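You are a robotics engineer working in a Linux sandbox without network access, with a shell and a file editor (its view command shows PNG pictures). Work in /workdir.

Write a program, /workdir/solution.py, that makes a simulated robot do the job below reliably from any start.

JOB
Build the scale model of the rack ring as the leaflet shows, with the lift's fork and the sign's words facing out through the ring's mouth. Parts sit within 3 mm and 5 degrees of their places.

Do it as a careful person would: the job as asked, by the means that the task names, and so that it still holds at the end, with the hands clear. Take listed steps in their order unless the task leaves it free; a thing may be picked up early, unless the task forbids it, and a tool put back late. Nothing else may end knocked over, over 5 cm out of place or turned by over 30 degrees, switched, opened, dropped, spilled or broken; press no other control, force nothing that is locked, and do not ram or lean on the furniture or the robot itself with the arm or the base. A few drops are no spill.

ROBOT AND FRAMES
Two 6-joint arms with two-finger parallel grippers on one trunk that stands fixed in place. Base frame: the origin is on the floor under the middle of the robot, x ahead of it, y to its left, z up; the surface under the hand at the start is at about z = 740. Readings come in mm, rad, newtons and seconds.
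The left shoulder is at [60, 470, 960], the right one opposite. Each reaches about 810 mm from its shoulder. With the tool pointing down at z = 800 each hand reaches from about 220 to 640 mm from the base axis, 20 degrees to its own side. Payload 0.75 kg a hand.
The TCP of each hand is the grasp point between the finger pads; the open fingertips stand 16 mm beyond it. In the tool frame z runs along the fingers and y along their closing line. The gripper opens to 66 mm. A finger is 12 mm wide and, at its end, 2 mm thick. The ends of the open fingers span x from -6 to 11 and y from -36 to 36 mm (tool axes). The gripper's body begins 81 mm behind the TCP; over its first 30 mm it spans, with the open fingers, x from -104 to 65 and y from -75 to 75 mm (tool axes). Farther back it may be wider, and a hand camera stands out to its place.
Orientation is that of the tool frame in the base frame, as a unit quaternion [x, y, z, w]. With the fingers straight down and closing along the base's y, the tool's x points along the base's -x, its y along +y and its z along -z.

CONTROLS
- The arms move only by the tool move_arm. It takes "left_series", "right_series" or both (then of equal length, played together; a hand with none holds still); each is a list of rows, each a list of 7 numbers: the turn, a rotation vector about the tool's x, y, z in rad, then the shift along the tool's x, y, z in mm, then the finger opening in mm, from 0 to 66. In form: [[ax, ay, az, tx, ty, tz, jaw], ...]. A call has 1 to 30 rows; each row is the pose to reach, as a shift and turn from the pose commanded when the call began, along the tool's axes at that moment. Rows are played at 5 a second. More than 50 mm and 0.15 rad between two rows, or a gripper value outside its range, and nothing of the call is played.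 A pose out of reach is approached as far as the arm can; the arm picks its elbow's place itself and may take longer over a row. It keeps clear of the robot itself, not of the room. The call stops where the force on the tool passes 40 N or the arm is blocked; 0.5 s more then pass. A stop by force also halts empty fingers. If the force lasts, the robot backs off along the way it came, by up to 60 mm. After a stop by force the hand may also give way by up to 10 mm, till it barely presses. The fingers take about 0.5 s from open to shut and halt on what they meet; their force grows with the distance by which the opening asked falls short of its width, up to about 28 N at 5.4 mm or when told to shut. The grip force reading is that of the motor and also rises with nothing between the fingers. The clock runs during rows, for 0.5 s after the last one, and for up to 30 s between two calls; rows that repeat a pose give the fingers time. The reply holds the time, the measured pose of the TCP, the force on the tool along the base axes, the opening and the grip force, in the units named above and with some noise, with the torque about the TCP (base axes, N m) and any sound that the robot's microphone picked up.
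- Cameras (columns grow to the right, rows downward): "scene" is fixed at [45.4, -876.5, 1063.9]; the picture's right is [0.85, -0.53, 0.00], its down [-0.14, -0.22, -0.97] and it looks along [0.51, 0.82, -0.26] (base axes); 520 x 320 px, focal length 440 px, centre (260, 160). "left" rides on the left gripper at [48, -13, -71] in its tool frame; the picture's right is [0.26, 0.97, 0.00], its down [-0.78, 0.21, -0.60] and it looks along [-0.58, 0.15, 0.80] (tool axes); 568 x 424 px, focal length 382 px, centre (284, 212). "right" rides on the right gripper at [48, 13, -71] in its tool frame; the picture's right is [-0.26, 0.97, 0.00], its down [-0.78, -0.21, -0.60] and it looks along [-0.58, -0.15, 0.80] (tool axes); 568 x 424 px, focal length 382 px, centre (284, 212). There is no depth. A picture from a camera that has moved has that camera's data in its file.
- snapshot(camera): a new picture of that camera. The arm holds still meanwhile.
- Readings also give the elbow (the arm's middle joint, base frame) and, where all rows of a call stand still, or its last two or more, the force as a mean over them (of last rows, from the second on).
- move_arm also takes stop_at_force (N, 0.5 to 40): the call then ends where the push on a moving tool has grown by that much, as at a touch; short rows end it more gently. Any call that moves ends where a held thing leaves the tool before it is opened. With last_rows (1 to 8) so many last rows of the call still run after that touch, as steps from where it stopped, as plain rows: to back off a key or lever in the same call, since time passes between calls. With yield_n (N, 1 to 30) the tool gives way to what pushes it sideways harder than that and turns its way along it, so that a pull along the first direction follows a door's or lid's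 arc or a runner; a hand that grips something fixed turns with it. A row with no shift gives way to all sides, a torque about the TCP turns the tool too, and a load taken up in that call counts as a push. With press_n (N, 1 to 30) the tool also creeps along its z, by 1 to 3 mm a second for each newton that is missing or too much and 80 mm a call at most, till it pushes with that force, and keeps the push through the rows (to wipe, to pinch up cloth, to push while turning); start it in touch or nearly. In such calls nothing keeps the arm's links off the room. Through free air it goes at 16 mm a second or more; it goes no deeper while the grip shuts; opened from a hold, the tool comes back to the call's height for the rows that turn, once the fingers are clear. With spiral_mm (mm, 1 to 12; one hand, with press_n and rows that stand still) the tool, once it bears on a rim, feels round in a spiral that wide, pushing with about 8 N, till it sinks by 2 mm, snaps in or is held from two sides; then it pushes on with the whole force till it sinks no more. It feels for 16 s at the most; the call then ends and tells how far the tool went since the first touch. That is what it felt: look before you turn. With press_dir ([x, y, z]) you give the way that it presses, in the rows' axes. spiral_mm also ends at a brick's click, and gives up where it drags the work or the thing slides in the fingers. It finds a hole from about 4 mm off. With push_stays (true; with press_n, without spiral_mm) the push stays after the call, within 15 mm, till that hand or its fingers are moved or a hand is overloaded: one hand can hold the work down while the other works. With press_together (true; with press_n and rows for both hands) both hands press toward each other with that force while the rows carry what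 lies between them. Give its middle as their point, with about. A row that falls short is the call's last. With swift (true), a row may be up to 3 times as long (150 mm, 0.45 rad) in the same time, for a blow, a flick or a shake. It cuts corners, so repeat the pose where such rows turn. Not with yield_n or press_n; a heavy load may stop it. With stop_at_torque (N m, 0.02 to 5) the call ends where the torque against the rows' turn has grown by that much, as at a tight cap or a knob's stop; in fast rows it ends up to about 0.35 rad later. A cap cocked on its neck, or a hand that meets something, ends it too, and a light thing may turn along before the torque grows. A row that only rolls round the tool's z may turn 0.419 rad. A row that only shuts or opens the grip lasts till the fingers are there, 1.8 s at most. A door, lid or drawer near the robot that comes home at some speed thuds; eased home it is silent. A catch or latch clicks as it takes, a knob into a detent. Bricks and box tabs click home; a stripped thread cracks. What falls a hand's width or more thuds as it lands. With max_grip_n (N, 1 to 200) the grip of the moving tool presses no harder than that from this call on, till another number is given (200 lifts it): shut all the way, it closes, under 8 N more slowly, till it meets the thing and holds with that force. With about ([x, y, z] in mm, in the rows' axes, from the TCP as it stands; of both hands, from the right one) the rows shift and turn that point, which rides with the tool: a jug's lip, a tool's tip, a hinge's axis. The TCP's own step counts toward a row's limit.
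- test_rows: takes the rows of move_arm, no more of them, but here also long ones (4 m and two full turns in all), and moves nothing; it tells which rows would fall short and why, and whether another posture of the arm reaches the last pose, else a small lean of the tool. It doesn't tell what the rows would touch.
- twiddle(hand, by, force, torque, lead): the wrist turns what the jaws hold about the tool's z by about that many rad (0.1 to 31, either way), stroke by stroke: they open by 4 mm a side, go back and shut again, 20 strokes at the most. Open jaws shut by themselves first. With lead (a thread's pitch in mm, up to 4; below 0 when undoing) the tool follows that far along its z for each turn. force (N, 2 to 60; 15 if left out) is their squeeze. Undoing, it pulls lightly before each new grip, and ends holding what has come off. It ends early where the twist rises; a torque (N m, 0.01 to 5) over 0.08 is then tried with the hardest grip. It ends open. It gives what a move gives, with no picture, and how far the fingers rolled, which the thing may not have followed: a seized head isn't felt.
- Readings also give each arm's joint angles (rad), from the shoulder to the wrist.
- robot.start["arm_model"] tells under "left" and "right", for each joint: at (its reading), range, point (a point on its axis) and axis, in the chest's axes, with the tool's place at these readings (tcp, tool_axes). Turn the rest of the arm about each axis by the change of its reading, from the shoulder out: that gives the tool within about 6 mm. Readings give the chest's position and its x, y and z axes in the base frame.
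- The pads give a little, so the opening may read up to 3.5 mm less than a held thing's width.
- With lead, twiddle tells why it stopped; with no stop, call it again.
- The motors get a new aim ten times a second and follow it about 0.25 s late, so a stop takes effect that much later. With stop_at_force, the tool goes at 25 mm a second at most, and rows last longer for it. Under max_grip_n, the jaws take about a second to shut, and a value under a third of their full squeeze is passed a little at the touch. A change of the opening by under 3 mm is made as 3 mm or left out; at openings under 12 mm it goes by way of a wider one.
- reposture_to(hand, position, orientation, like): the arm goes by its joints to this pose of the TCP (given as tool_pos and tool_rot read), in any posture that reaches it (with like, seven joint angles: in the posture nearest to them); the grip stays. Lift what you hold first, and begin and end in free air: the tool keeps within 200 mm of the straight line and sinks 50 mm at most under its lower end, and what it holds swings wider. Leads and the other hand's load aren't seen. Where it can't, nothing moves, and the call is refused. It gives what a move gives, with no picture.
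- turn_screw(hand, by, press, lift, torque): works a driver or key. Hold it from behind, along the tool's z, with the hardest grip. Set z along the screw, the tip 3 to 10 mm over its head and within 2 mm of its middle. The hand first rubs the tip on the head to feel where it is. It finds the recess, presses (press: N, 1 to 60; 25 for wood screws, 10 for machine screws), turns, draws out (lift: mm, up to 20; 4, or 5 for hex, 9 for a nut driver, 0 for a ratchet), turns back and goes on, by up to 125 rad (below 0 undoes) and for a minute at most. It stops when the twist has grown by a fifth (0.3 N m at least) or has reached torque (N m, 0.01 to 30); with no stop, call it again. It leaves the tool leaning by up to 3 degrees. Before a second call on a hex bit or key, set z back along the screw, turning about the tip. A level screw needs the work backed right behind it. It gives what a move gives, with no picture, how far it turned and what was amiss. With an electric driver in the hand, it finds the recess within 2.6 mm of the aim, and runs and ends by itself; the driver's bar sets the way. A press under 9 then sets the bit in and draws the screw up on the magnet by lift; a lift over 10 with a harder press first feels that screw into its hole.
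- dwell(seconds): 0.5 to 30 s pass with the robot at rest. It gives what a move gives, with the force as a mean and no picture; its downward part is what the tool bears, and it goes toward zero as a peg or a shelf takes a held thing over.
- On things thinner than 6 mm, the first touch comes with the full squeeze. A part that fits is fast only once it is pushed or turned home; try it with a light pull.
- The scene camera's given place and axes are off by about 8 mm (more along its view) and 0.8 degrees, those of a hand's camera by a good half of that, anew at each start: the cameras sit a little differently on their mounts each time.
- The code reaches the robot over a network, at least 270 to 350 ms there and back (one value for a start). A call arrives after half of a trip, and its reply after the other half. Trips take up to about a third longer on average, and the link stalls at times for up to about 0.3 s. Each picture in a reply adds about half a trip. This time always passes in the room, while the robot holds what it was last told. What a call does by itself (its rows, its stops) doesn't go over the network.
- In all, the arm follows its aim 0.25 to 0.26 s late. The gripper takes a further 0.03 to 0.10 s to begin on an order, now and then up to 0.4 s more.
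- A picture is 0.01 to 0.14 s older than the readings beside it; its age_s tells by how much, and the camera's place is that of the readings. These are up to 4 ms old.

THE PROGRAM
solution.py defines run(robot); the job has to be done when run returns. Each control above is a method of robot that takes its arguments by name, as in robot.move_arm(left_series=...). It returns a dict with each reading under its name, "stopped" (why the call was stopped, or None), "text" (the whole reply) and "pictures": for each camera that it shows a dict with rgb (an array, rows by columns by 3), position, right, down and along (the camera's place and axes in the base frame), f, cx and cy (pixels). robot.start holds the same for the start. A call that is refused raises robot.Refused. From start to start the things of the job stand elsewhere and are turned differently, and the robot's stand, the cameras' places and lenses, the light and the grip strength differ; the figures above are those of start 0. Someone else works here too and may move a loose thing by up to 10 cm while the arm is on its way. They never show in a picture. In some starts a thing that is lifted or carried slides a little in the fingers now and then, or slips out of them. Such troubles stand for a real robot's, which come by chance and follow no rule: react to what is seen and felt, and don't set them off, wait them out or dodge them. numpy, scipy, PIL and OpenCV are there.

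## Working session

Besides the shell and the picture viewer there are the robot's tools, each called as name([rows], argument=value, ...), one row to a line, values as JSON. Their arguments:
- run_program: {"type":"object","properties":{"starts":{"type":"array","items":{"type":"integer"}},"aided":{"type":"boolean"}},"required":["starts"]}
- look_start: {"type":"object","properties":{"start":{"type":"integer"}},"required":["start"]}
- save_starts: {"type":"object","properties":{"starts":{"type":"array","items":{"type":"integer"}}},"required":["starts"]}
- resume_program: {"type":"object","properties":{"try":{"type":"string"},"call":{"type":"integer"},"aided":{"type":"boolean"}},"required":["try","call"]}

Start 0 reads:
clock: 0.0
left_tool_pos: [338.9, 98.6, 975.6]
left_tool_rot: [0.003, 1.0, 0.009, -0.006]
left_contact_force: [0.0, 0.3, -0.1]
left_ft_torque: [0.02, 0.02, 0.0]
left_width: 66.1
left_finger_force: 0.1
left_joint angles: [0.927, 0.398, 0.0, 1.3, 0.0, 1.466, 0.922]
left_elbow: [163.1, 333.1, 1213.1]
right_tool_pos: [330.0, -257.2, 1028.6]
right_tool_rot: [-0.002, 1.0, -0.005, -0.007]
right_contact_force: [0.4, 0.4, -0.6]
right_ft_torque: [0.0, 0.03, -0.03]
right_width: 66.1
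right_finger_force: 0.1
right_joint angles: [0.668, -0.035, 0.0, 1.717, 0.0, 1.477, 0.663]
right_elbow: [99.2, -440.0, 1261.8]
chest position: [0.1, -0.1, 959.9]
chest axes: [[1.0, -0.0002, 0.0], [0.0002, 1.0, 0.0], [0.0, 0.0, 1.0]]
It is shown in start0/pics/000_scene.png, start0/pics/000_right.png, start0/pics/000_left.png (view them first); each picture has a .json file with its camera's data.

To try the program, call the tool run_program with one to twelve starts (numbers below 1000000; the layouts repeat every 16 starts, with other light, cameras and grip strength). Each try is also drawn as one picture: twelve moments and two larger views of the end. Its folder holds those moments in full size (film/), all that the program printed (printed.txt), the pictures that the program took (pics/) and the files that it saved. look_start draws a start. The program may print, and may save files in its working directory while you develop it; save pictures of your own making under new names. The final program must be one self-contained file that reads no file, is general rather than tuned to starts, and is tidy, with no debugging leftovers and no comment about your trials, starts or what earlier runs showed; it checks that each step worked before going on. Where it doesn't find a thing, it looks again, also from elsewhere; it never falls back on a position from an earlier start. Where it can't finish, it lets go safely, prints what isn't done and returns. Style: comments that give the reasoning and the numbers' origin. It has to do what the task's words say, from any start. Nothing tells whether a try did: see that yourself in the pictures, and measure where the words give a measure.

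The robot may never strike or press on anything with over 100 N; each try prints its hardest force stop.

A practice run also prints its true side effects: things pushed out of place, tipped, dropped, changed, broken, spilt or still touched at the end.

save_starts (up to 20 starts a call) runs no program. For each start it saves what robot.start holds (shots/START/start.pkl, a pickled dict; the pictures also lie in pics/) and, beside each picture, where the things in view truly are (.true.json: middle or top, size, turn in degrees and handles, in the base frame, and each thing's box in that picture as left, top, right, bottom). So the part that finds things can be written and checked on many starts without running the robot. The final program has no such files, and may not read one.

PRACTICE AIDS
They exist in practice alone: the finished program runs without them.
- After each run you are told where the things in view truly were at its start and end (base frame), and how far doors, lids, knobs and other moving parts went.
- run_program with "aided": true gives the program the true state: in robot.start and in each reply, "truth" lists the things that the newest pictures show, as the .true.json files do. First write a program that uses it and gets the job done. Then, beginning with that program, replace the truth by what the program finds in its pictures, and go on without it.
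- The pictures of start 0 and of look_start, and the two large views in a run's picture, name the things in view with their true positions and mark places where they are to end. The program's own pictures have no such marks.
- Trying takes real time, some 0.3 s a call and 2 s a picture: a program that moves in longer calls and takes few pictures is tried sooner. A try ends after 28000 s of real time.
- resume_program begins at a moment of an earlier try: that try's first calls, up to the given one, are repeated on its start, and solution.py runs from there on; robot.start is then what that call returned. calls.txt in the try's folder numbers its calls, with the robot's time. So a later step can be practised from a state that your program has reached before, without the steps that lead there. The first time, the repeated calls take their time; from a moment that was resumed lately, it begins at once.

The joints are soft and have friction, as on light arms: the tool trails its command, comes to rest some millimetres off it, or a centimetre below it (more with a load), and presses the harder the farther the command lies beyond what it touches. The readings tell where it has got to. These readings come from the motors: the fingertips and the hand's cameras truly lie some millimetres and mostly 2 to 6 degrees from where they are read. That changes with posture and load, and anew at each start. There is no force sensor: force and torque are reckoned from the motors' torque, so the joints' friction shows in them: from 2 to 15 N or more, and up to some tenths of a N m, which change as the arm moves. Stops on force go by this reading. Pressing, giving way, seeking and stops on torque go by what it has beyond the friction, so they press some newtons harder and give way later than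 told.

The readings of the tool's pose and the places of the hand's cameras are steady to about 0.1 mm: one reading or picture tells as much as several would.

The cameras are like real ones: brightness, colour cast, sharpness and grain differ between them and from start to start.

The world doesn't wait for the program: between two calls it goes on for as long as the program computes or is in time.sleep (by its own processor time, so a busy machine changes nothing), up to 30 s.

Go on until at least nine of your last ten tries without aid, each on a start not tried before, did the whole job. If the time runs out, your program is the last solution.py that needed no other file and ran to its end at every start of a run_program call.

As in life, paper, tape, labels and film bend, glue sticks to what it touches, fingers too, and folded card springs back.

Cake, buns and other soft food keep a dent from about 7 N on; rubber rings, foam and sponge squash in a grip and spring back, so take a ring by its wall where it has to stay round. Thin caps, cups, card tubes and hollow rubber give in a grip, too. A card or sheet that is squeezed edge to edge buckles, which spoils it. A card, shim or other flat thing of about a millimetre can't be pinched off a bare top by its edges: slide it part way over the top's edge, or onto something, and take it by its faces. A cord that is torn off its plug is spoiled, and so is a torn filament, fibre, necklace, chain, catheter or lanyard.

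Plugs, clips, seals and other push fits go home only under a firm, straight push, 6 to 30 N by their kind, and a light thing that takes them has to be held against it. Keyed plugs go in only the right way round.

```bash
cd /workdir; ls -laR . | head -60; cat start0/pics/*.json; nproc; free -g; python3 -c "import numpy, scipy, cv2, PIL, sys; print(sys.version, numpy.__version__, scipy.__version__, cv2.__version__, PIL.__version__)"
```

```text
.:
total 16
drwxr-xr-x  4 agent agent 4096 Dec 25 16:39 .
drwxr-xr-x 22 root  root  4096 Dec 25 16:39 ..
drwxr-xr-x  2 agent agent 4096 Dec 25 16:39 pics
drwxr-xr-x  3 agent agent 4096 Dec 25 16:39 start0

./pics:
total 8
drwxr-xr-x 2 agent agent 4096 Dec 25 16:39 .
drwxr-xr-x 4 agent agent 4096 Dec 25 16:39 ..

./start0:
total 12
drwxr-xr-x 3 agent agent 4096 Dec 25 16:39 .
drwxr-xr-x 4 agent agent 4096 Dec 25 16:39 ..
drwxr-xr-x 2 agent agent 4096 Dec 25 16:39 pics

./start0/pics:
total 1020
drwxr-xr-x 2 agent agent   4096 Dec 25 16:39 .
drwxr-xr-x 3 agent agent   4096 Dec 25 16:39 ..
-rw-r--r-- 1 agent agent    195 Jan  1  1970 000_left.json
-rw-r--r-- 1 agent agent 395627 Jan  1  1970 000_left.png
-rw-r--r-- 1 agent agent    197 Jan  1  1970 000_right.json
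-rw-r--r-- 1 agent agent 321023 Jan  1  1970 000_right.png
-rw-r--r-- 1 agent agent    196 Jan  1  1970 000_scene.json
-rw-r--r-- 1 agent agent 299461 Jan  1  1970 000_scene.png
{"position": [290.8, 84.6, 1046.2], "right": [-0.2518, 0.9676, 0.0196], "down": [0.7847, 0.1923, 0.5894], "along": [0.5665, 0.1638, -0.8076], "f": 381.9, "cx": 284.0, "cy": 212.0, "age_s": 0.094}{"position": [282.8, -243.5, 1100.0], "right": [0.2521, 0.9676, -0.0152], "down": [0.7855, -0.1954, 0.5871], "along": [0.5651, -0.16, -0.8094], "f": 381.9, "cx": 284.0, "cy": 212.0, "age_s": 0.099}{"position": [45.4, -876.5, 1063.9], "right": [0.8492, -0.5281, 0.0], "down": [-0.1361, -0.2188, -0.9662], "along": [0.5103, 0.8205, -0.2576], "f": 439.6, "cx": 260.0, "cy": 160.0, "age_s": 0.116}2
               total        used        free      shared  buff/cache   available
Mem:               3           0           3           0           0           3
Swap:              0           0           0
3.13.15 (main, Aug  5 2026, 12:25:43) [GCC 15.3.0] 2.3.5 1.16.1 4.12.0 12.3.0
```

View /workdir/start0/pics/000_scene.png

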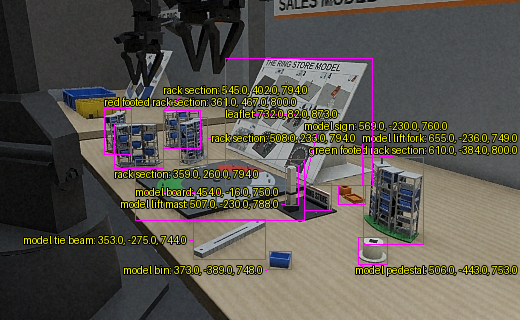

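View /workdir/start0/pics/000_right.png

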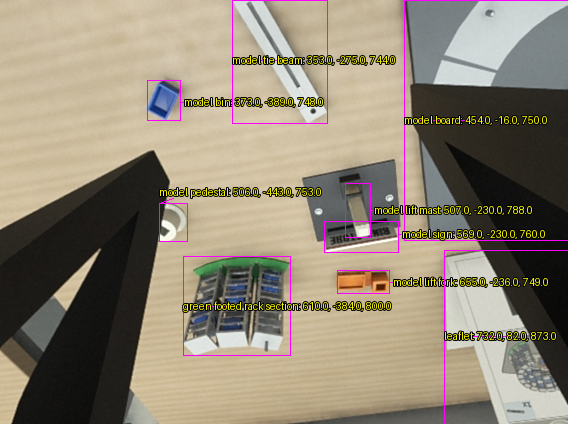

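View /workdir/start0/pics/000_left.png

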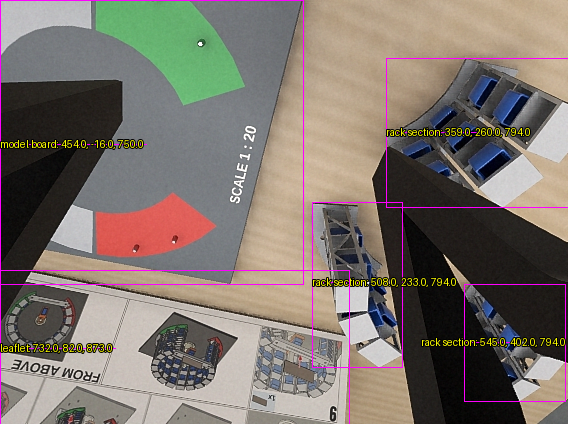

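save_starts(starts=[0,1,2,3,4,5,6,7,8,9,10,11,12,13,14,15])

```text
shots/0: start.pkl, pics/000_scene.true.json, pics/000_right.true.json, pics/000_left.true.json
shots/1: start.pkl, pics/000_scene.true.json, pics/000_right.true.json, pics/000_left.true.json
shots/2: start.pkl, pics/000_scene.true.json, pics/000_right.true.json, pics/000_left.true.json
shots/3: start.pkl, pics/000_scene.true.json, pics/000_right.true.json, pics/000_left.true.json
shots/4: start.pkl, pics/000_scene.true.json, pics/000_right.true.json, pics/000_left.true.json
shots/5: start.pkl, pics/000_scene.true.json, pics/000_right.true.json, pics/000_left.true.json
shots/6: start.pkl, pics/000_scene.true.json, pics/000_right.true.json, pics/000_left.true.json
shots/7: start.pkl, pics/000_scene.true.json, pics/000_right.true.json, pics/000_left.true.json
shots/8: start.pkl, pics/000_scene.true.json, pics/000_right.true.json, pics/000_left.true.json
shots/9: start.pkl, pics/000_scene.true.json, pics/000_right.true.json, pics/000_left.true.json
shots/10: start.pkl, pics/000_scene.true.json, pics/000_right.true.json, pics/000_left.true.json
shots/11: start.pkl, pics/000_scene.true.json, pics/000_right.true.json, pics/000_left.true.json
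shots/12: start.pkl, pics/000_scene.true.json, pics/000_right.true.json, pics/000_left.true.json
shots/13: start.pkl, pics/000_scene.true.json, pics/000_right.true.json, pics/000_left.true.json
shots/14: start.pkl, pics/000_scene.true.json, pics/000_right.true.json, pics/000_left.true.json
shots/15: start.pkl, pics/000_scene.true.json, pics/000_right.true.json, pics/000_left.true.json
```

look_start(start=1)

```text
clock: 0.0
left_tool_pos: [338.1, 102.0, 1004.9]
left_tool_rot: [0.003, 1.0, 0.009, -0.007]
left_contact_force: [-0.9, -0.1, -0.4]
left_ft_torque: [0.02, 0.04, 0.04]
left_width: 66.1
left_finger_force: 0.0
left_joint angles: [0.923, 0.377, 0.0, 1.234, 0.0, 1.553, 0.918]
left_elbow: [159.9, 338.2, 1217.1]
right_tool_pos: [370.8, -191.0, 1001.5]
right_tool_rot: [-0.001, 1.0, -0.007, -0.009]
right_contact_force: [0.0, 0.2, 0.1]
right_ft_torque: [0.01, -0.02, 0.01]
right_width: 66.1
right_finger_force: 0.2
right_joint angles: [0.731, 0.223, 0.0, 1.477, 0.002, 1.464, 0.728]
right_elbow: [153.1, -386.9, 1239.0]
chest position: [0.0, 0.0, 960.0]
chest axes: [[1.0, -0.0002, 0.0], [0.0002, 1.0, 0.0], [0.0, 0.0, 1.0]]
pictures: runs/002_start1/pics/000_scene.png, runs/002_start1/pics/000_right.png, runs/002_start1/pics/000_left.png
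```

```bash
cd /workdir; ls -la shots/0 shots/0/pics runs runs/*; cat shots/0/pics/000_scene.true.json; echo; python3 -c "
import pickle
d=pickle.load(open('shots/0/start.pkl','rb'))
for k,v in d.items():
    if k=='pictures': print({c:{kk:(vv.shape if kk=='rgb' else vv) for kk,vv in p.items()} for c,p in v.items()})
    else: print(k,':',v)
"
```

```text
runs:
total 12
drwxr-xr-x 3 agent agent 4096 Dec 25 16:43 .
drwxr-xr-x 6 agent agent 4096 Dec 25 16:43 ..
drwxr-xr-x 3 agent agent 4096 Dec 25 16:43 002_start1

runs/002_start1:
total 12
drwxr-xr-x 3 agent agent 4096 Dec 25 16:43 .
drwxr-xr-x 3 agent agent 4096 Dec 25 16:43 ..
drwxr-xr-x 2 agent agent 4096 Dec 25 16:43 pics

shots/0:
total 1916
drwxr-xr-x  3 agent agent    4096 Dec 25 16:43 .
drwxr-xr-x 18 agent agent    4096 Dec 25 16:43 ..
drwxr-xr-x  2 agent agent    4096 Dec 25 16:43 pics
-rw-r--r--  1 agent agent 1948869 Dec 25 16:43 start.pkl

shots/0/pics:
total 1040
drwxr-xr-x 2 agent agent   4096 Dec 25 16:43 .
drwxr-xr-x 3 agent agent   4096 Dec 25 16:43 ..
-rw-r--r-- 1 agent agent    195 Jan  1  1970 000_left.json
-rw-r--r-- 1 agent agent 409926 Jan  1  1970 000_left.png
-rw-r--r-- 1 agent agent   2055 Jan  1  1970 000_left.true.json
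-rw-r--r-- 1 agent agent    197 Jan  1  1970 000_right.json
-rw-r--r-- 1 agent agent 318692 Jan  1  1970 000_right.png
-rw-r--r-- 1 agent agent   2173 Jan  1  1970 000_right.true.json
-rw-r--r-- 1 agent agent    196 Jan  1  1970 000_scene.json
-rw-r--r-- 1 agent agent 297464 Jan  1  1970 000_scene.png
-rw-r--r-- 1 agent agent   2293 Jan  1  1970 000_scene.true.json
{"time_s": 0.0, "things": [{"name": "model board", "centre": [454.0, -16.0, 750.0], "size": [280.0, 280.0, 20.0], "yaw": -177.0, "tilt": 0, "foot_top_z": [740.0, 760.0], "box": [135, 159, 304, 220]}, {"name": "red footed rack section", "centre": [361.0, 467.0, 800.0], "size": [125.0, 54.0, 120.0], "yaw": -127.0, "tilt": 0, "foot_top_z": [740.0, 860.0], "box": [104, 108, 131, 154]}, {"name": "rack section", "centre": [359.0, 260.0, 794.0], "size": [125.0, 54.0, 108.0], "yaw": -23.0, "tilt": 0, "foot_top_z": [740.0, 848.0], "box": [114, 123, 163, 168]}, {"name": "rack section", "centre": [545.0, 402.0, 794.0], "size": [125.0, 54.0, 108.0], "yaw": -11.0, "tilt": 0, "foot_top_z": [740.0, 848.0], "box": [163, 110, 200, 148]}, {"name": "rack section", "centre": [508.0, 233.0, 794.0], "size": [125.0, 54.0, 108.0], "yaw": -138.0, "tilt": 0, "foot_top_z": [740.0, 848.0], "box": [179, 117, 207, 165]}, {"name": "green footed rack section", "centre": [610.0, -384.0, 800.0], "size": [125.0, 54.0, 120.0], "yaw": 82.0, "tilt": 0, "foot_top_z": [740.0, 860.0], "box": [363, 157, 423, 244]}, {"name": "model pedestal", "centre": [506.0, -443.0, 753.0], "size": [42.0, 42.0, 26.0], "yaw": 34.0, "tilt": 0, "foot_top_z": [740.0, 766.0], "box": [358, 237, 387, 264]}, {"name": "model lift mast", "centre": [507.0, -230.0, 788.0], "size": [18.0, 18.0, 88.0], "yaw": -90.0, "tilt": 0, "foot_top_z": [744.0, 832.0], "box": [285, 165, 298, 205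]}, {"name": "model lift fork", "centre": [655.0, -236.0, 749.0], "size": [26.0, 64.0, 18.0], "yaw": -9.0, "tilt": 0, "foot_top_z": [740.0, 758.0], "box": [338, 185, 365, 204]}, {"name": "model bin", "centre": [373.0, -389.0, 748.0], "size": [20.0, 30.0, 16.0], "yaw": 45.0, "tilt": 0, "foot_top_z": [740.0, 756.0], "box": [269, 251, 291, 269]}, {"name": "model tie beam", "centre": [353.0, -275.0, 744.0], "size": [151.0, 22.0, 9.0], "yaw": -161.0, "tilt": 0, "foot_top_z": [740.0, 749.0], "box": [193, 219, 265, 259]}, {"name": "model sign", "centre": [569.0, -230.0, 760.0], "size": [80.0, 3.0, 32.0], "yaw": -90.0, "tilt": 0, "foot_top_z": [744.0, 776.0], "box": [304, 183, 331, 210]}, {"name": "leaflet", "centre": [732.0, 82.0, 873.0], "size": [420.0, 193.0, 265.0], "yaw": -89.0, "tilt": 0, "foot_top_z": [740.0, 1005.0], "box": [225, 58, 372, 185]}]}
stopped : None
text : clock: 0.0
left_tool_pos: [338.9, 98.6, 975.6]
left_tool_rot: [0.003, 1.0, 0.009, -0.006]
left_contact_force: [0.0, 0.3, -0.1]
left_ft_torque: [0.02, 0.02, 0.0]
left_width: 66.1
left_finger_force: 0.1
left_joint angles: [0.927, 0.398, 0.0, 1.3, 0.0, 1.466, 0.922]
left_elbow: [163.1, 333.1, 1213.1]
right_tool_pos: [330.0, -257.2, 1028.6]
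right_tool_rot: [-0.002, 1.0, -0.005, -0.007]
right_contact_force: [0.4, 0.4, -0.6]
right_ft_torque: [0.0, 0.03, -0.03]
right_width: 66.1
right_finger_force: 0.1
right_joint angles: [0.668, -0.035, 0.0, 1.717, 0.0, 1.477, 0.663]
right_elbow: [99.2, -440.0, 1261.8]
chest position: [0.1, -0.1, 959.9]
chest axes: [[1.0, -0.0002, 0.0], [0.0002, 1.0, 0.0], [0.0, 0.0, 1.0]]
clock : 0.0
left_tool_pos : [338.9, 98.6, 975.6]
left_tool_rot : [0.003, 1.0, 0.009, -0.006]
left_contact_force : [0.0, 0.3, -0.1]
left_ft_torque : [0.02, 0.02, 0.0]
left_width : 66.1
left_finger_force : 0.1
left_joint angles : [0.927, 0.398, 0.0, 1.3, 0.0, 1.466, 0.922]
left_elbow : [163.1, 333.1, 1213.1]
right_tool_pos : [330.0, -257.2, 1028.6]
right_tool_rot : [-0.002, 1.0, -0.005, -0.007]
right_contact_force : [0.4, 0.4, -0.6]
right_ft_torque : [0.0, 0.03, -0.03]
right_width : 66.1
right_finger_force : 0.1
right_joint angles : [0.668, -0.035, 0.0, 1.717, 0.0, 1.477, 0.663]
right_elbow : [99.2, -440.0, 1261.8]
chest position : [0.1, -0.1, 959.9]
chest axes : [[1.0, -0.0002, 0.0], [0.0002, 1.0, 0.0], [0.0, 0.0, 1.0]]
{'scene': {'position': array([  45.4, -876.5, 1063.9]), 'right': array([ 0.8492, -0.5281,  0.    ]), 'down': array([-0.1361, -0.2188, -0.9662]), 'along': array([ 0.5103,  0.8205, -0.2576]), 'f': 439.6, 'cx': 260.0, 'cy': 160.0, 'age_s': 0.116, 'rgb': (320, 520, 3)}, 'right': {'position': array([ 282.8, -243.5, 1100. ]), 'right': array([ 0.2521,  0.9676, -0.0152]), 'down': array([ 0.7855, -0.1954,  0.5871]), 'along': array([ 0.5651, -0.16  , -0.8094]), 'f': 381.9, 'cx': 284.0, 'cy': 212.0, 'age_s': 0.099, 'rgb': (424, 568, 3)}, 'left': {'position': array([ 290.8,   84.6, 1046.2]), 'right': array([-0.2518,  0.9676,  0.0196]), 'down': array([0.7847, 0.1923, 0.5894]), 'along': array([ 0.5665,  0.1638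, -0.8076]), 'f': 381.9, 'cx': 284.0, 'cy': 212.0, 'age_s': 0.094, 'rgb': (424, 568, 3)}}
arm_model : {'left': {'at': [0.92677, 0.39811, 0.0, 1.29992, 0.0, 1.46555, 0.92118], 'range': [[-3.05433, 3.05433], [-1.81514, 1.22173], [0.0, 0.0], [0.03491, 3.10669], [-3.05433, 3.05433], [-1.8326, 2.19911], [-3.05433, 3.05433]], 'point': [[60.0, 470.0, -48.1], [60.0, 470.0, 0.0], [60.0, 470.0, 0.0], [162.8, 333.1, 253.4], [281.9, 174.5, 228.1], [341.5, 95.1, 215.4], [340.1, 97.0, 110.7]], 'axis': [[0.0, 0.0, -1.0], [0.7997, 0.6004, 0.0], [0.0, 0.0, 0.0], [0.7997, 0.6004, 0.0], [-0.5956, 0.7932, 0.1269], [0.7997, 0.6004, 0.0], [0.0132, -0.0175, 0.9998]], 'slides': [False, False, False, False, False, False, False], 'tcp': [338.9, 98.6, 15.7], 'tool_axes': [[-0.9999, 0.0047, 0.0125], [0.0049, 0.9998, 0.0174], [-0.0124, 0.0175, -0.9998]]}, 'right': {'at': [0.66776, -0.03438, 0.0, 1.7174, 0.00017, 1.47707, 0.66357], 'range': [[-3.05433, 3.05433], [-1.81514, 1.22173], [0.0, 0.0], [0.03491, 3.10669], [-3.05433, 3.05433], [-1.8326, 2.19911], [-3.05433, 3.05433]], 'point': [[60.0, -470.0, -48.0], [60.0, -470.0, 0.0], [60.0, -470.0, 0.0], [98.6, -439.5, 301.9], [254.7, -316.5, 279.5], [332.7, -254.9, 268.3], [331.2, -256.1, 163.6]], 'axis': [[0.0, 0.0, 1.0], [-0.6193, 0.7852, 0.0], [0.0, 0.0, 0.0], [-0.6193, 0.7852, 0.0], [0.7802, 0.6154, -0.1119], [-0.6193, 0.7852, 0.0002], [-0.0145, -0.0112, -0.9998]], 'slides': [False, False, False, False, False, False, False], 'tcp': [329.9, -257.1, 68.6], 'tool_axes': [[-0.9999, -0.0033, 0.0138], [-0.0035, 0.9999, -0.0111], [-0.0137, -0.0112, -0.9998]]}}
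```

```bash
cd /workdir; mkdir -p tools view; cat > tools/up.py <<'E'
import sys
from PIL import Image
src,dst,s=sys.argv[1],sys.argv[2],float(sys.argv[3])
im=Image.open(src).convert('RGB')
if len(sys.argv)>4:
    im=im.crop(tuple(map(int,sys.argv[4].split(','))))
im=im.resize((int(im.width*s),int(im.height*s)),Image.LANCZOS)
if len(sys.argv)>5: im=im.rotate(float(sys.argv[5]),expand=True)
im.save(dst)
E
python3 tools/up.py shots/0/pics/000_scene.png view/a.png 3; python3 tools/up.py shots/0/pics/000_right.png view/b.png 2.5;  python3 tools/up.py shots/0/pics/000_left.png view/c.png 2.5
python3 - <<'E'
import json,glob
for s in range(16):
    th={}
    for c in ['scene','left','right']:
        for t in json.load(open(f'shots/{s}/pics/000_{c}.true.json'))['things']:
            th[(t['name'],tuple(t['centre']))]=t
    print('start',s)
    print('   '+'; '.join(f"{t['name'].replace('model ','').replace(' section','').replace(' footed rack','')} {t['centre'][0]:.0f},{t['centre'][1]:.0f},{t['centre'][2]:.0f} y{t['yaw']:.0f}"+(f" t{t['tilt']}" if t['tilt'] else '') for t in th.values()))
E
```

```text
start 0
   board 454,-16,750 y-177; red 361,467,800 y-127; rack 359,260,794 y-23; rack 545,402,794 y-11; rack 508,233,794 y-138; green 610,-384,800 y82; pedestal 506,-443,753 y34; lift mast 507,-230,788 y-90; lift fork 655,-236,749 y-9; bin 373,-389,748 y45; tie beam 353,-275,744 y-161; sign 569,-230,760 y-90; leaflet 732,82,873 y-89
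start 1
   board 483,-40,750 y-90; red 460,390,800 y104; rack 382,197,794 y159; rack 524,181,794 y-86; rack 668,302,794 y103; green 661,-394,800 y167; pedestal 476,-268,753 y25; lift mast 557,-280,788 y-90; lift fork 381,-249,749 y141; bin 670,-150,748 y164; tie beam 400,-421,744 y-34; sign 619,-280,760 y-90
start 2
   board 517,50,750 y-96; red 535,527,800 y-122; rack 371,437,794 y74; rack 486,306,794 y-61; rack 664,321,794 y-175; green 646,-343,800 y5; pedestal 404,-461,753 y-64; lift mast 557,-180,788 y-90; lift fork 750,-246,749 y121; bin 500,-147,748 y2; tie beam 385,-315,744 y89; sign 619,-180,760 y-90
start 3
   board 434,97,750 y-92; red 427,435,800 y72; rack 289,332,794 y-95; rack 300,523,794 y90; rack 565,383,794 y-26; green 572,-316,800 y-76; pedestal 296,-383,753 y-138; lift mast 457,-130,788 y-90; lift fork 401,-241,749 y30; bin 584,-183,748 y-95; tie beam 298,-249,744 y67; sign 519,-130,760 y-90
start 4
   board 432,-91,750 y-84; red 574,293,800 y-20; rack 291,316,794 y28; rack 408,160,794 y-95; rack 561,129,794 y-20; green 574,-486,800 y-31; pedestal 272,-334,753 y11; lift mast 457,-330,788 y-90; lift fork 580,-370,749 y43; bin 302,-402,748 y-11; tie beam 453,-522,744 y-70; sign 519,-330,760 y-90
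start 5
   board 380,-64,750 y-9; red 434,270,800 y145; rack 279,293,794 y147; rack 392,161,794 y-174; rack 642,150,794 y94; green 541,-521,800 y126; pedestal 327,-290,753 y-150; lift mast 457,-280,788 y-90; lift fork 284,-369,749 y-136; bin 251,-296,748 y-179; tie beam 330,-567,744 y11; sign 519,-280,760 y-90; leaflet 723,-164,873 y-93
start 6
   board 416,24,750 y-94; red 365,425,800 y-22; rack 275,298,794 y146; rack 412,287,794 y90; rack 559,307,794 y8; green 600,-355,800 y149; pedestal 354,-180,753 y-91; lift mast 457,-230,788 y-90; lift fork 328,-447,749 y146; bin 580,-157,748 y84; tie beam 430,-383,744 y116; sign 519,-230,760 y-90
start 7
   board 544,36,750 y-91; red 402,559,800 y94; rack 419,308,794 y144; rack 591,279,794 y160; rack 590,439,794 y-119; green 680,-369,800 y104; pedestal 578,-309,753 y-11; lift mast 557,-180,788 y-90; lift fork 373,-236,749 y162; bin 391,-344,748 y-162; tie beam 485,-415,744 y121; sign 619,-180,760 y-90
start 8
   board 487,-18,750 y-92; red 545,445,800 y-159; rack 397,240,794 y-106; rack 546,252,794 y-110; rack 735,231,794 y-93; green 564,-516,800 y2; pedestal 540,-376,753 y26; lift mast 557,-230,788 y-90; lift fork 383,-385,749 y-76; bin 484,-275,748 y-5; tie beam 674,-447,744 y93; sign 619,-230,760 y-90
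start 9
   board 443,-12,750 y-90; red 324,468,800 y-155; rack 269,215,794 y133; rack 387,261,794 y-93; rack 534,312,794 y-72; green 573,-426,800 y59; pedestal 320,-291,753 y176; lift mast 457,-230,788 y-90; lift fork 608,-295,749 y145; bin 311,-198,748 y-121; tie beam 367,-445,744 y71; sign 519,-230,760 y-90; leaflet 705,24,873 y-92
start 10
   board 510,-50,750 y-90; red 394,338,800 y-94; rack 342,188,794 y-31; rack 603,372,794 y-84; rack 537,224,794 y-154; green 674,-399,800 y44; pedestal 353,-330,753 y113; lift mast 557,-280,788 y-90; lift fork 390,-250,749 y-130; bin 462,-281,748 y-153; tie beam 439,-461,744 y78; sign 619,-280,760 y-90
start 11
   board 439,6,750 y-85; red 620,352,800 y61; rack 291,262,794 y-93; rack 329,414,794 y-13; rack 443,275,794 y-2; green 474,-411,800 y-96; pedestal 375,-191,753 y155; lift mast 457,-230,788 y-90; lift fork 651,-395,749 y-150; bin 296,-255,748 y-154; tie beam 332,-461,744 y-41; sign 519,-230,760 y-90; leaflet 708,-85,873 y-90
start 12
   board 481,-101,750 y-96; red 482,314,800 y138; rack 379,168,794 y-67; rack 496,162,794 y-88; rack 640,167,794 y93; green 704,-437,800 y-106; pedestal 352,-317,753 y64; lift mast 557,-330,788 y-90; lift fork 565,-447,749 y-160; bin 429,-346,748 y125; tie beam 558,-539,744 y-9; sign 619,-330,760 y-90
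start 13
   board 453,-14,750 y-95; red 436,440,800 y-163; rack 302,361,794 y68; rack 416,271,794 y-97; rack 557,229,794 y22; green 640,-381,800 y-35; pedestal 446,-289,753 y169; lift mast 507,-230,788 y-90; lift fork 362,-205,749 y111; bin 264,-94,748 y177; tie beam 374,-419,744 y-88; sign 569,-230,760 y-90
start 14
   board 522,-103,750 y-93; red 531,318,800 y-155; rack 399,131,794 y120; rack 520,159,794 y-107; rack 652,232,794 y-90; green 663,-535,800 y-14; pedestal 357,-353,753 y-57; lift mast 557,-330,788 y-90; lift fork 723,-445,749 y-2; bin 493,-315,748 y3; tie beam 487,-552,744 y-89; sign 619,-330,760 y-90
start 15
   board 435,97,750 y-89; red 485,559,800 y-50; rack 429,349,794 y-19; rack 334,507,794 y-112; rack 585,330,794 y-174; green 463,-420,800 y95; pedestal 461,-218,753 y29; lift mast 507,-130,788 y-90; lift fork 298,-133,749 y-144; bin 434,-117,748 y65; tie beam 370,-150,744 y85; sign 569,-130,760 y-90; leaflet 761,-37,873 y-110
```

View /workdir/view/a.png

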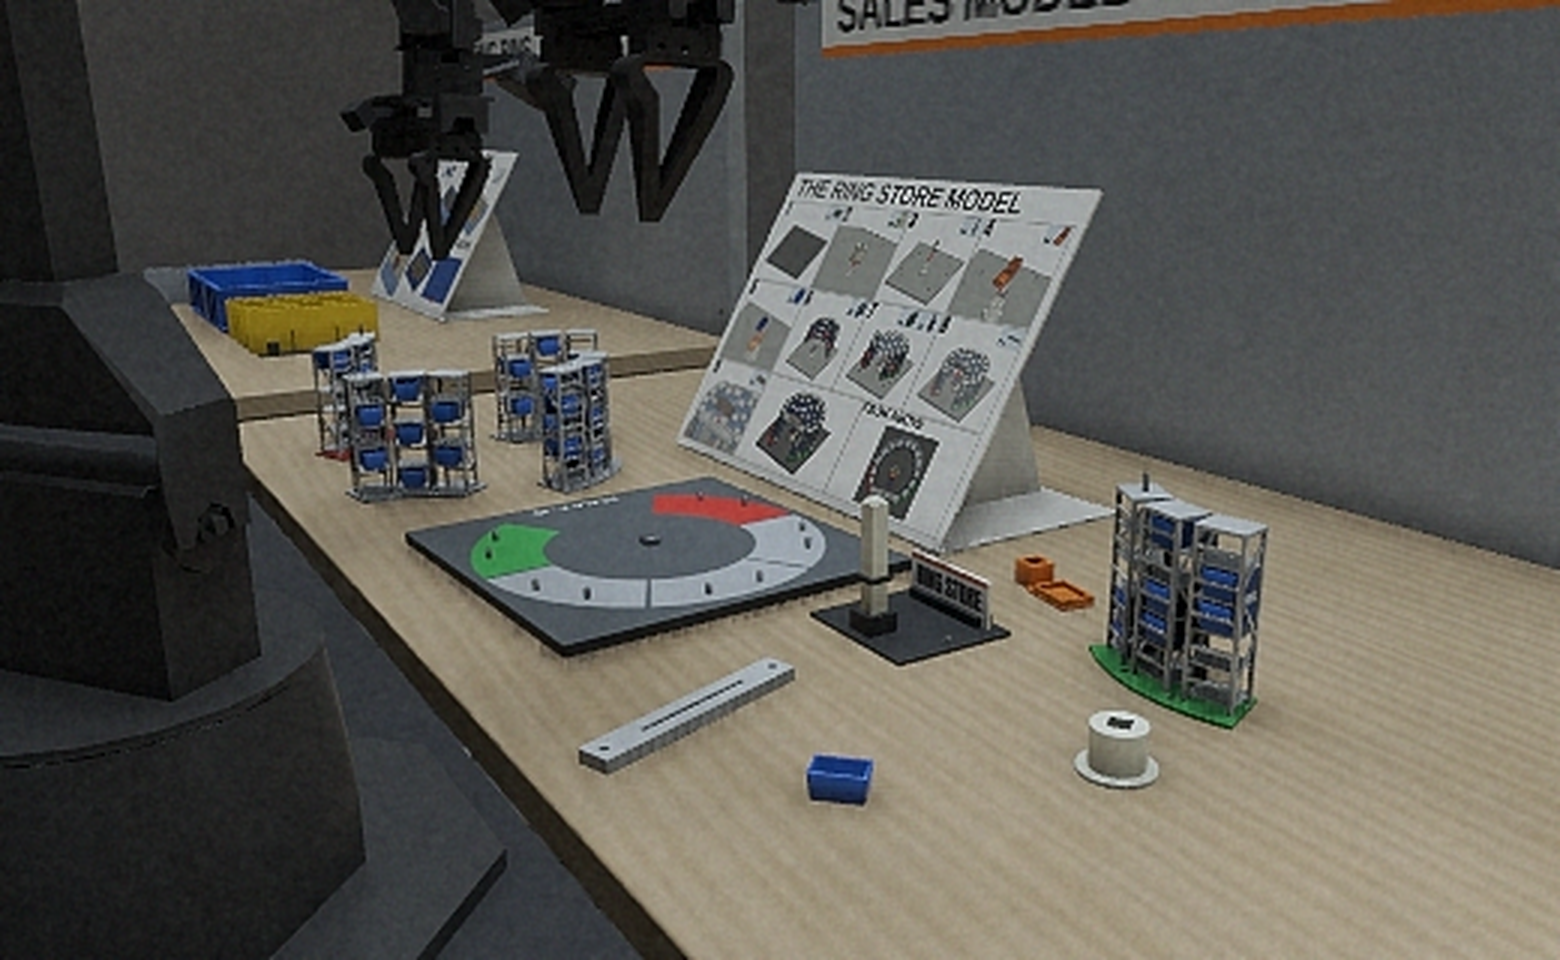

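View /workdir/view/b.png

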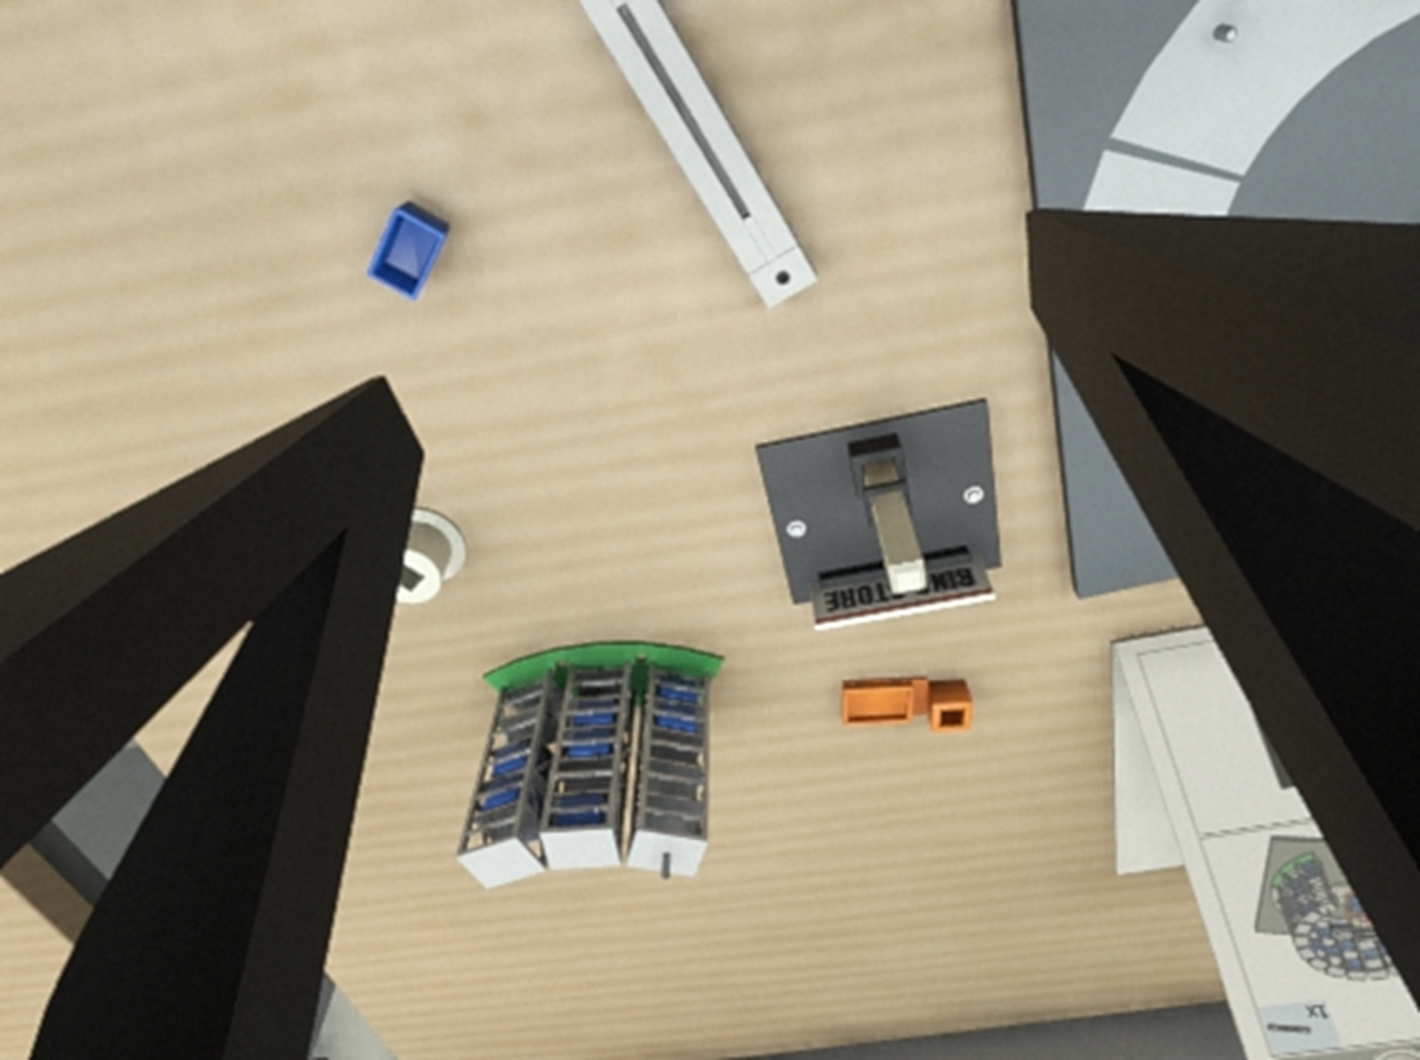

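View /workdir/view/c.png

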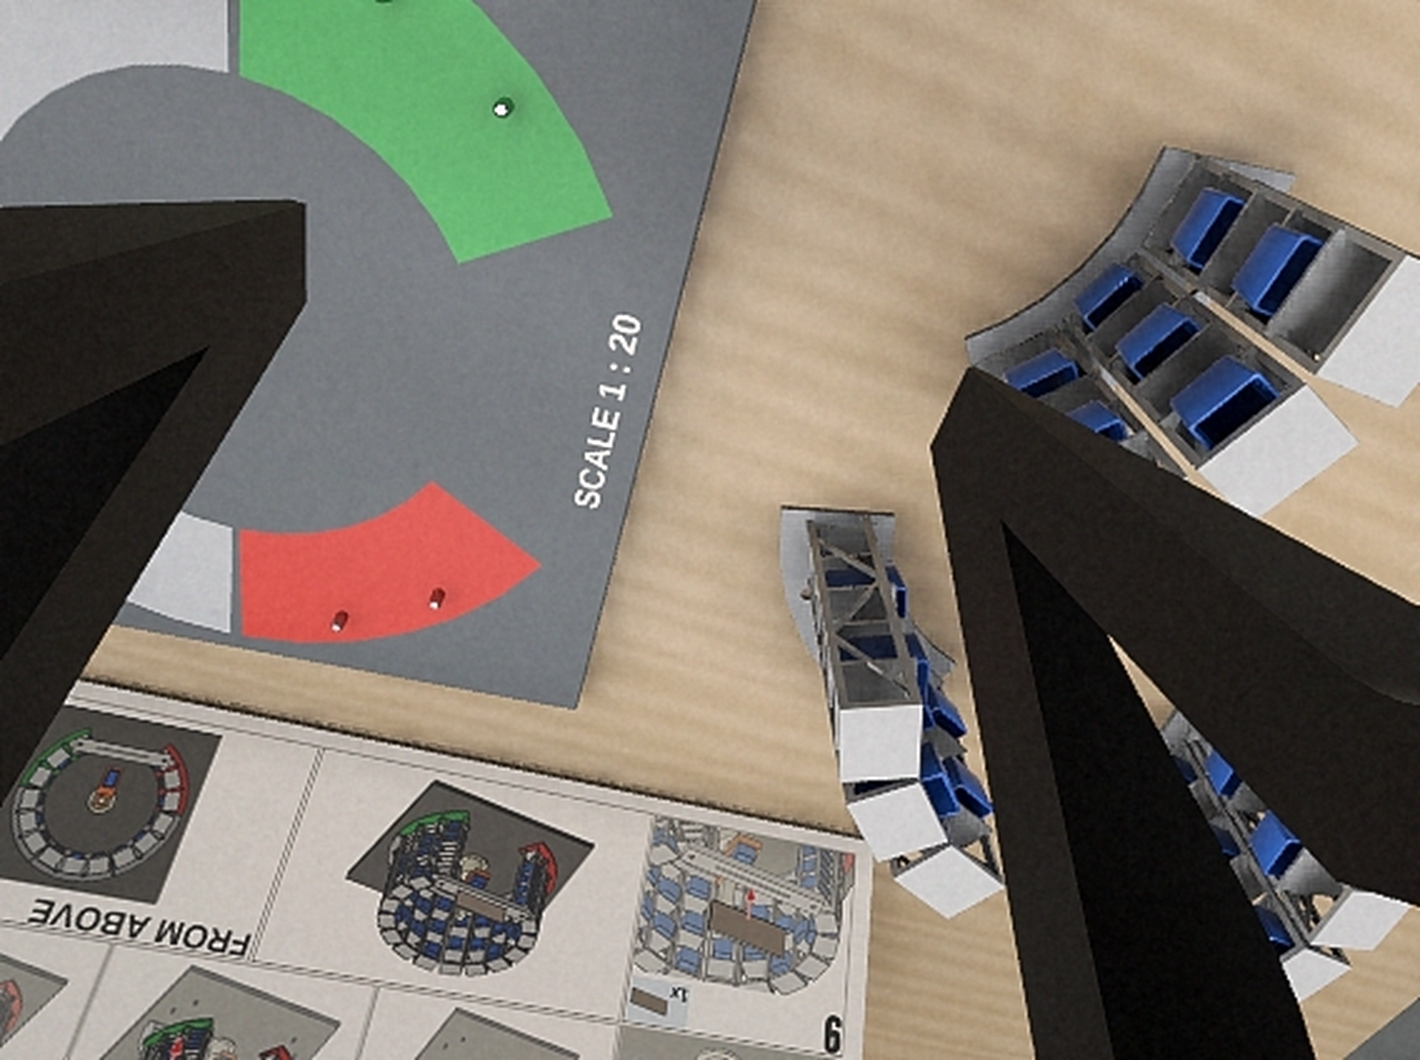

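```bash
cd /workdir; python3 - <<'E'
from PIL import Image
for k in range(2):
    W=Image.new('RGB',(520*3,320*3))
    for i in range(8):
        W.paste(Image.open(f'shots/{k*8+i}/pics/000_scene.png'),((i%3)*520,(i//3)*320))
    W.save(f'view/sc{k}.png')
import pickle
for s in range(16):
    d=pickle.load(open(f'shots/{s}/start.pkl','rb'))
    print(s,d['left_tool_pos'],d['right_tool_pos'],d['chest position'],d['pictures']['scene']['position'],d['pictures']['scene']['f'],d['pictures']['left']['f'],d['pictures']['right']['f'],d['pictures']['left']['rgb'].shape)
E
```

```text
0 [338.9, 98.6, 975.6] [330.0, -257.2, 1028.6] [0.1, -0.1, 959.9] [  45.4 -876.5 1063.9] 439.6 381.9 381.9 (424, 568, 3)
1 [338.1, 102.0, 1004.9] [370.8, -191.0, 1001.5] [0.0, 0.0, 960.0] [  91.   794.2 1170.4] 439.6 381.9 381.9 (424, 568, 3)
2 [323.1, 144.4, 1046.4] [348.9, -230.0, 1047.7] [-0.2, -0.0, 960.0] [ -96.  1191.5 1456.9] 439.6 381.9 381.9 (424, 568, 3)
3 [322.8, 145.0, 1001.9] [341.1, -88.0, 1016.2] [-0.1, -0.2, 960.0] [  99.8 1030.1 1190.8] 439.6 381.9 381.9 (424, 568, 3)
4 [286.9, -21.5, 947.3] [382.5, -385.8, 1077.2] [-0.0, 0.1, 960.0] [  -5.9 -992.1 1163. ] 439.6 381.9 381.9 (424, 568, 3)
5 [287.1, 31.0, 1060.2] [446.6, -317.1, 981.6] [0.0, -0.1, 960.0] [ -75.1 -981.3 1140.5] 416.6 381.9 381.9 (424, 568, 3)
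6 [326.8, 135.4, 1018.0] [274.9, -87.9, 1050.9] [-0.2, 0.3, 960.2] [ 105.7 -829.6 1283.5] 359.4 381.9 381.9 (424, 568, 3)
7 [345.5, 74.6, 1035.6] [354.1, -221.8, 1043.9] [0.0, 0.0, 959.9] [  13.3 -812.7 1189.3] 439.6 381.9 381.9 (424, 568, 3)
8 [277.0, 85.5, 1062.8] [408.7, -309.2, 1050.4] [-0.1, 0.2, 960.1] [  55.3  799.2 1264.7] 439.6 381.9 381.9 (424, 568, 3)
9 [336.7, 107.3, 1018.7] [401.7, -285.7, 1028.4] [-0.0, -0.0, 960.2] [   4.5 -886.8 1259.6] 406.6 381.9 381.9 (424, 568, 3)
10 [340.7, 93.0, 990.0] [415.0, -248.0, 1023.8] [-0.1, 0.0, 959.9] [ 573.4 -971.4 1153.7] 369.5 381.9 381.9 (424, 568, 3)
11 [328.1, 131.0, 1047.9] [362.3, -206.2, 982.8] [0.1, -0.0, 960.0] [  72.9 -953.  1076.4] 439.6 381.9 381.9 (424, 568, 3)
12 [352.0, 2.9, 982.2] [443.1, -330.6, 970.7] [0.1, -0.2, 959.9] [-288.9  452.7 1148.8] 427.0 381.9 381.9 (424, 568, 3)
13 [327.8, 131.4, 986.3] [362.9, -204.9, 997.3] [0.0, 0.2, 959.9] [  93.1  931.9 1132.1] 439.6 381.9 381.9 (424, 568, 3)
14 [351.7, 28.6, 1016.5] [426.2, -333.5, 1037.0] [0.1, -0.1, 960.1] [ 220.4  757.  1279.6] 439.6 381.9 381.9 (424, 568, 3)
15 [433.8, 271.7, 1010.5] [340.7, -86.0, 972.8] [-0.1, 0.0, 960.1] [  92.7 1040.2 1187.2] 439.6 381.9 381.9 (424, 568, 3)
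```

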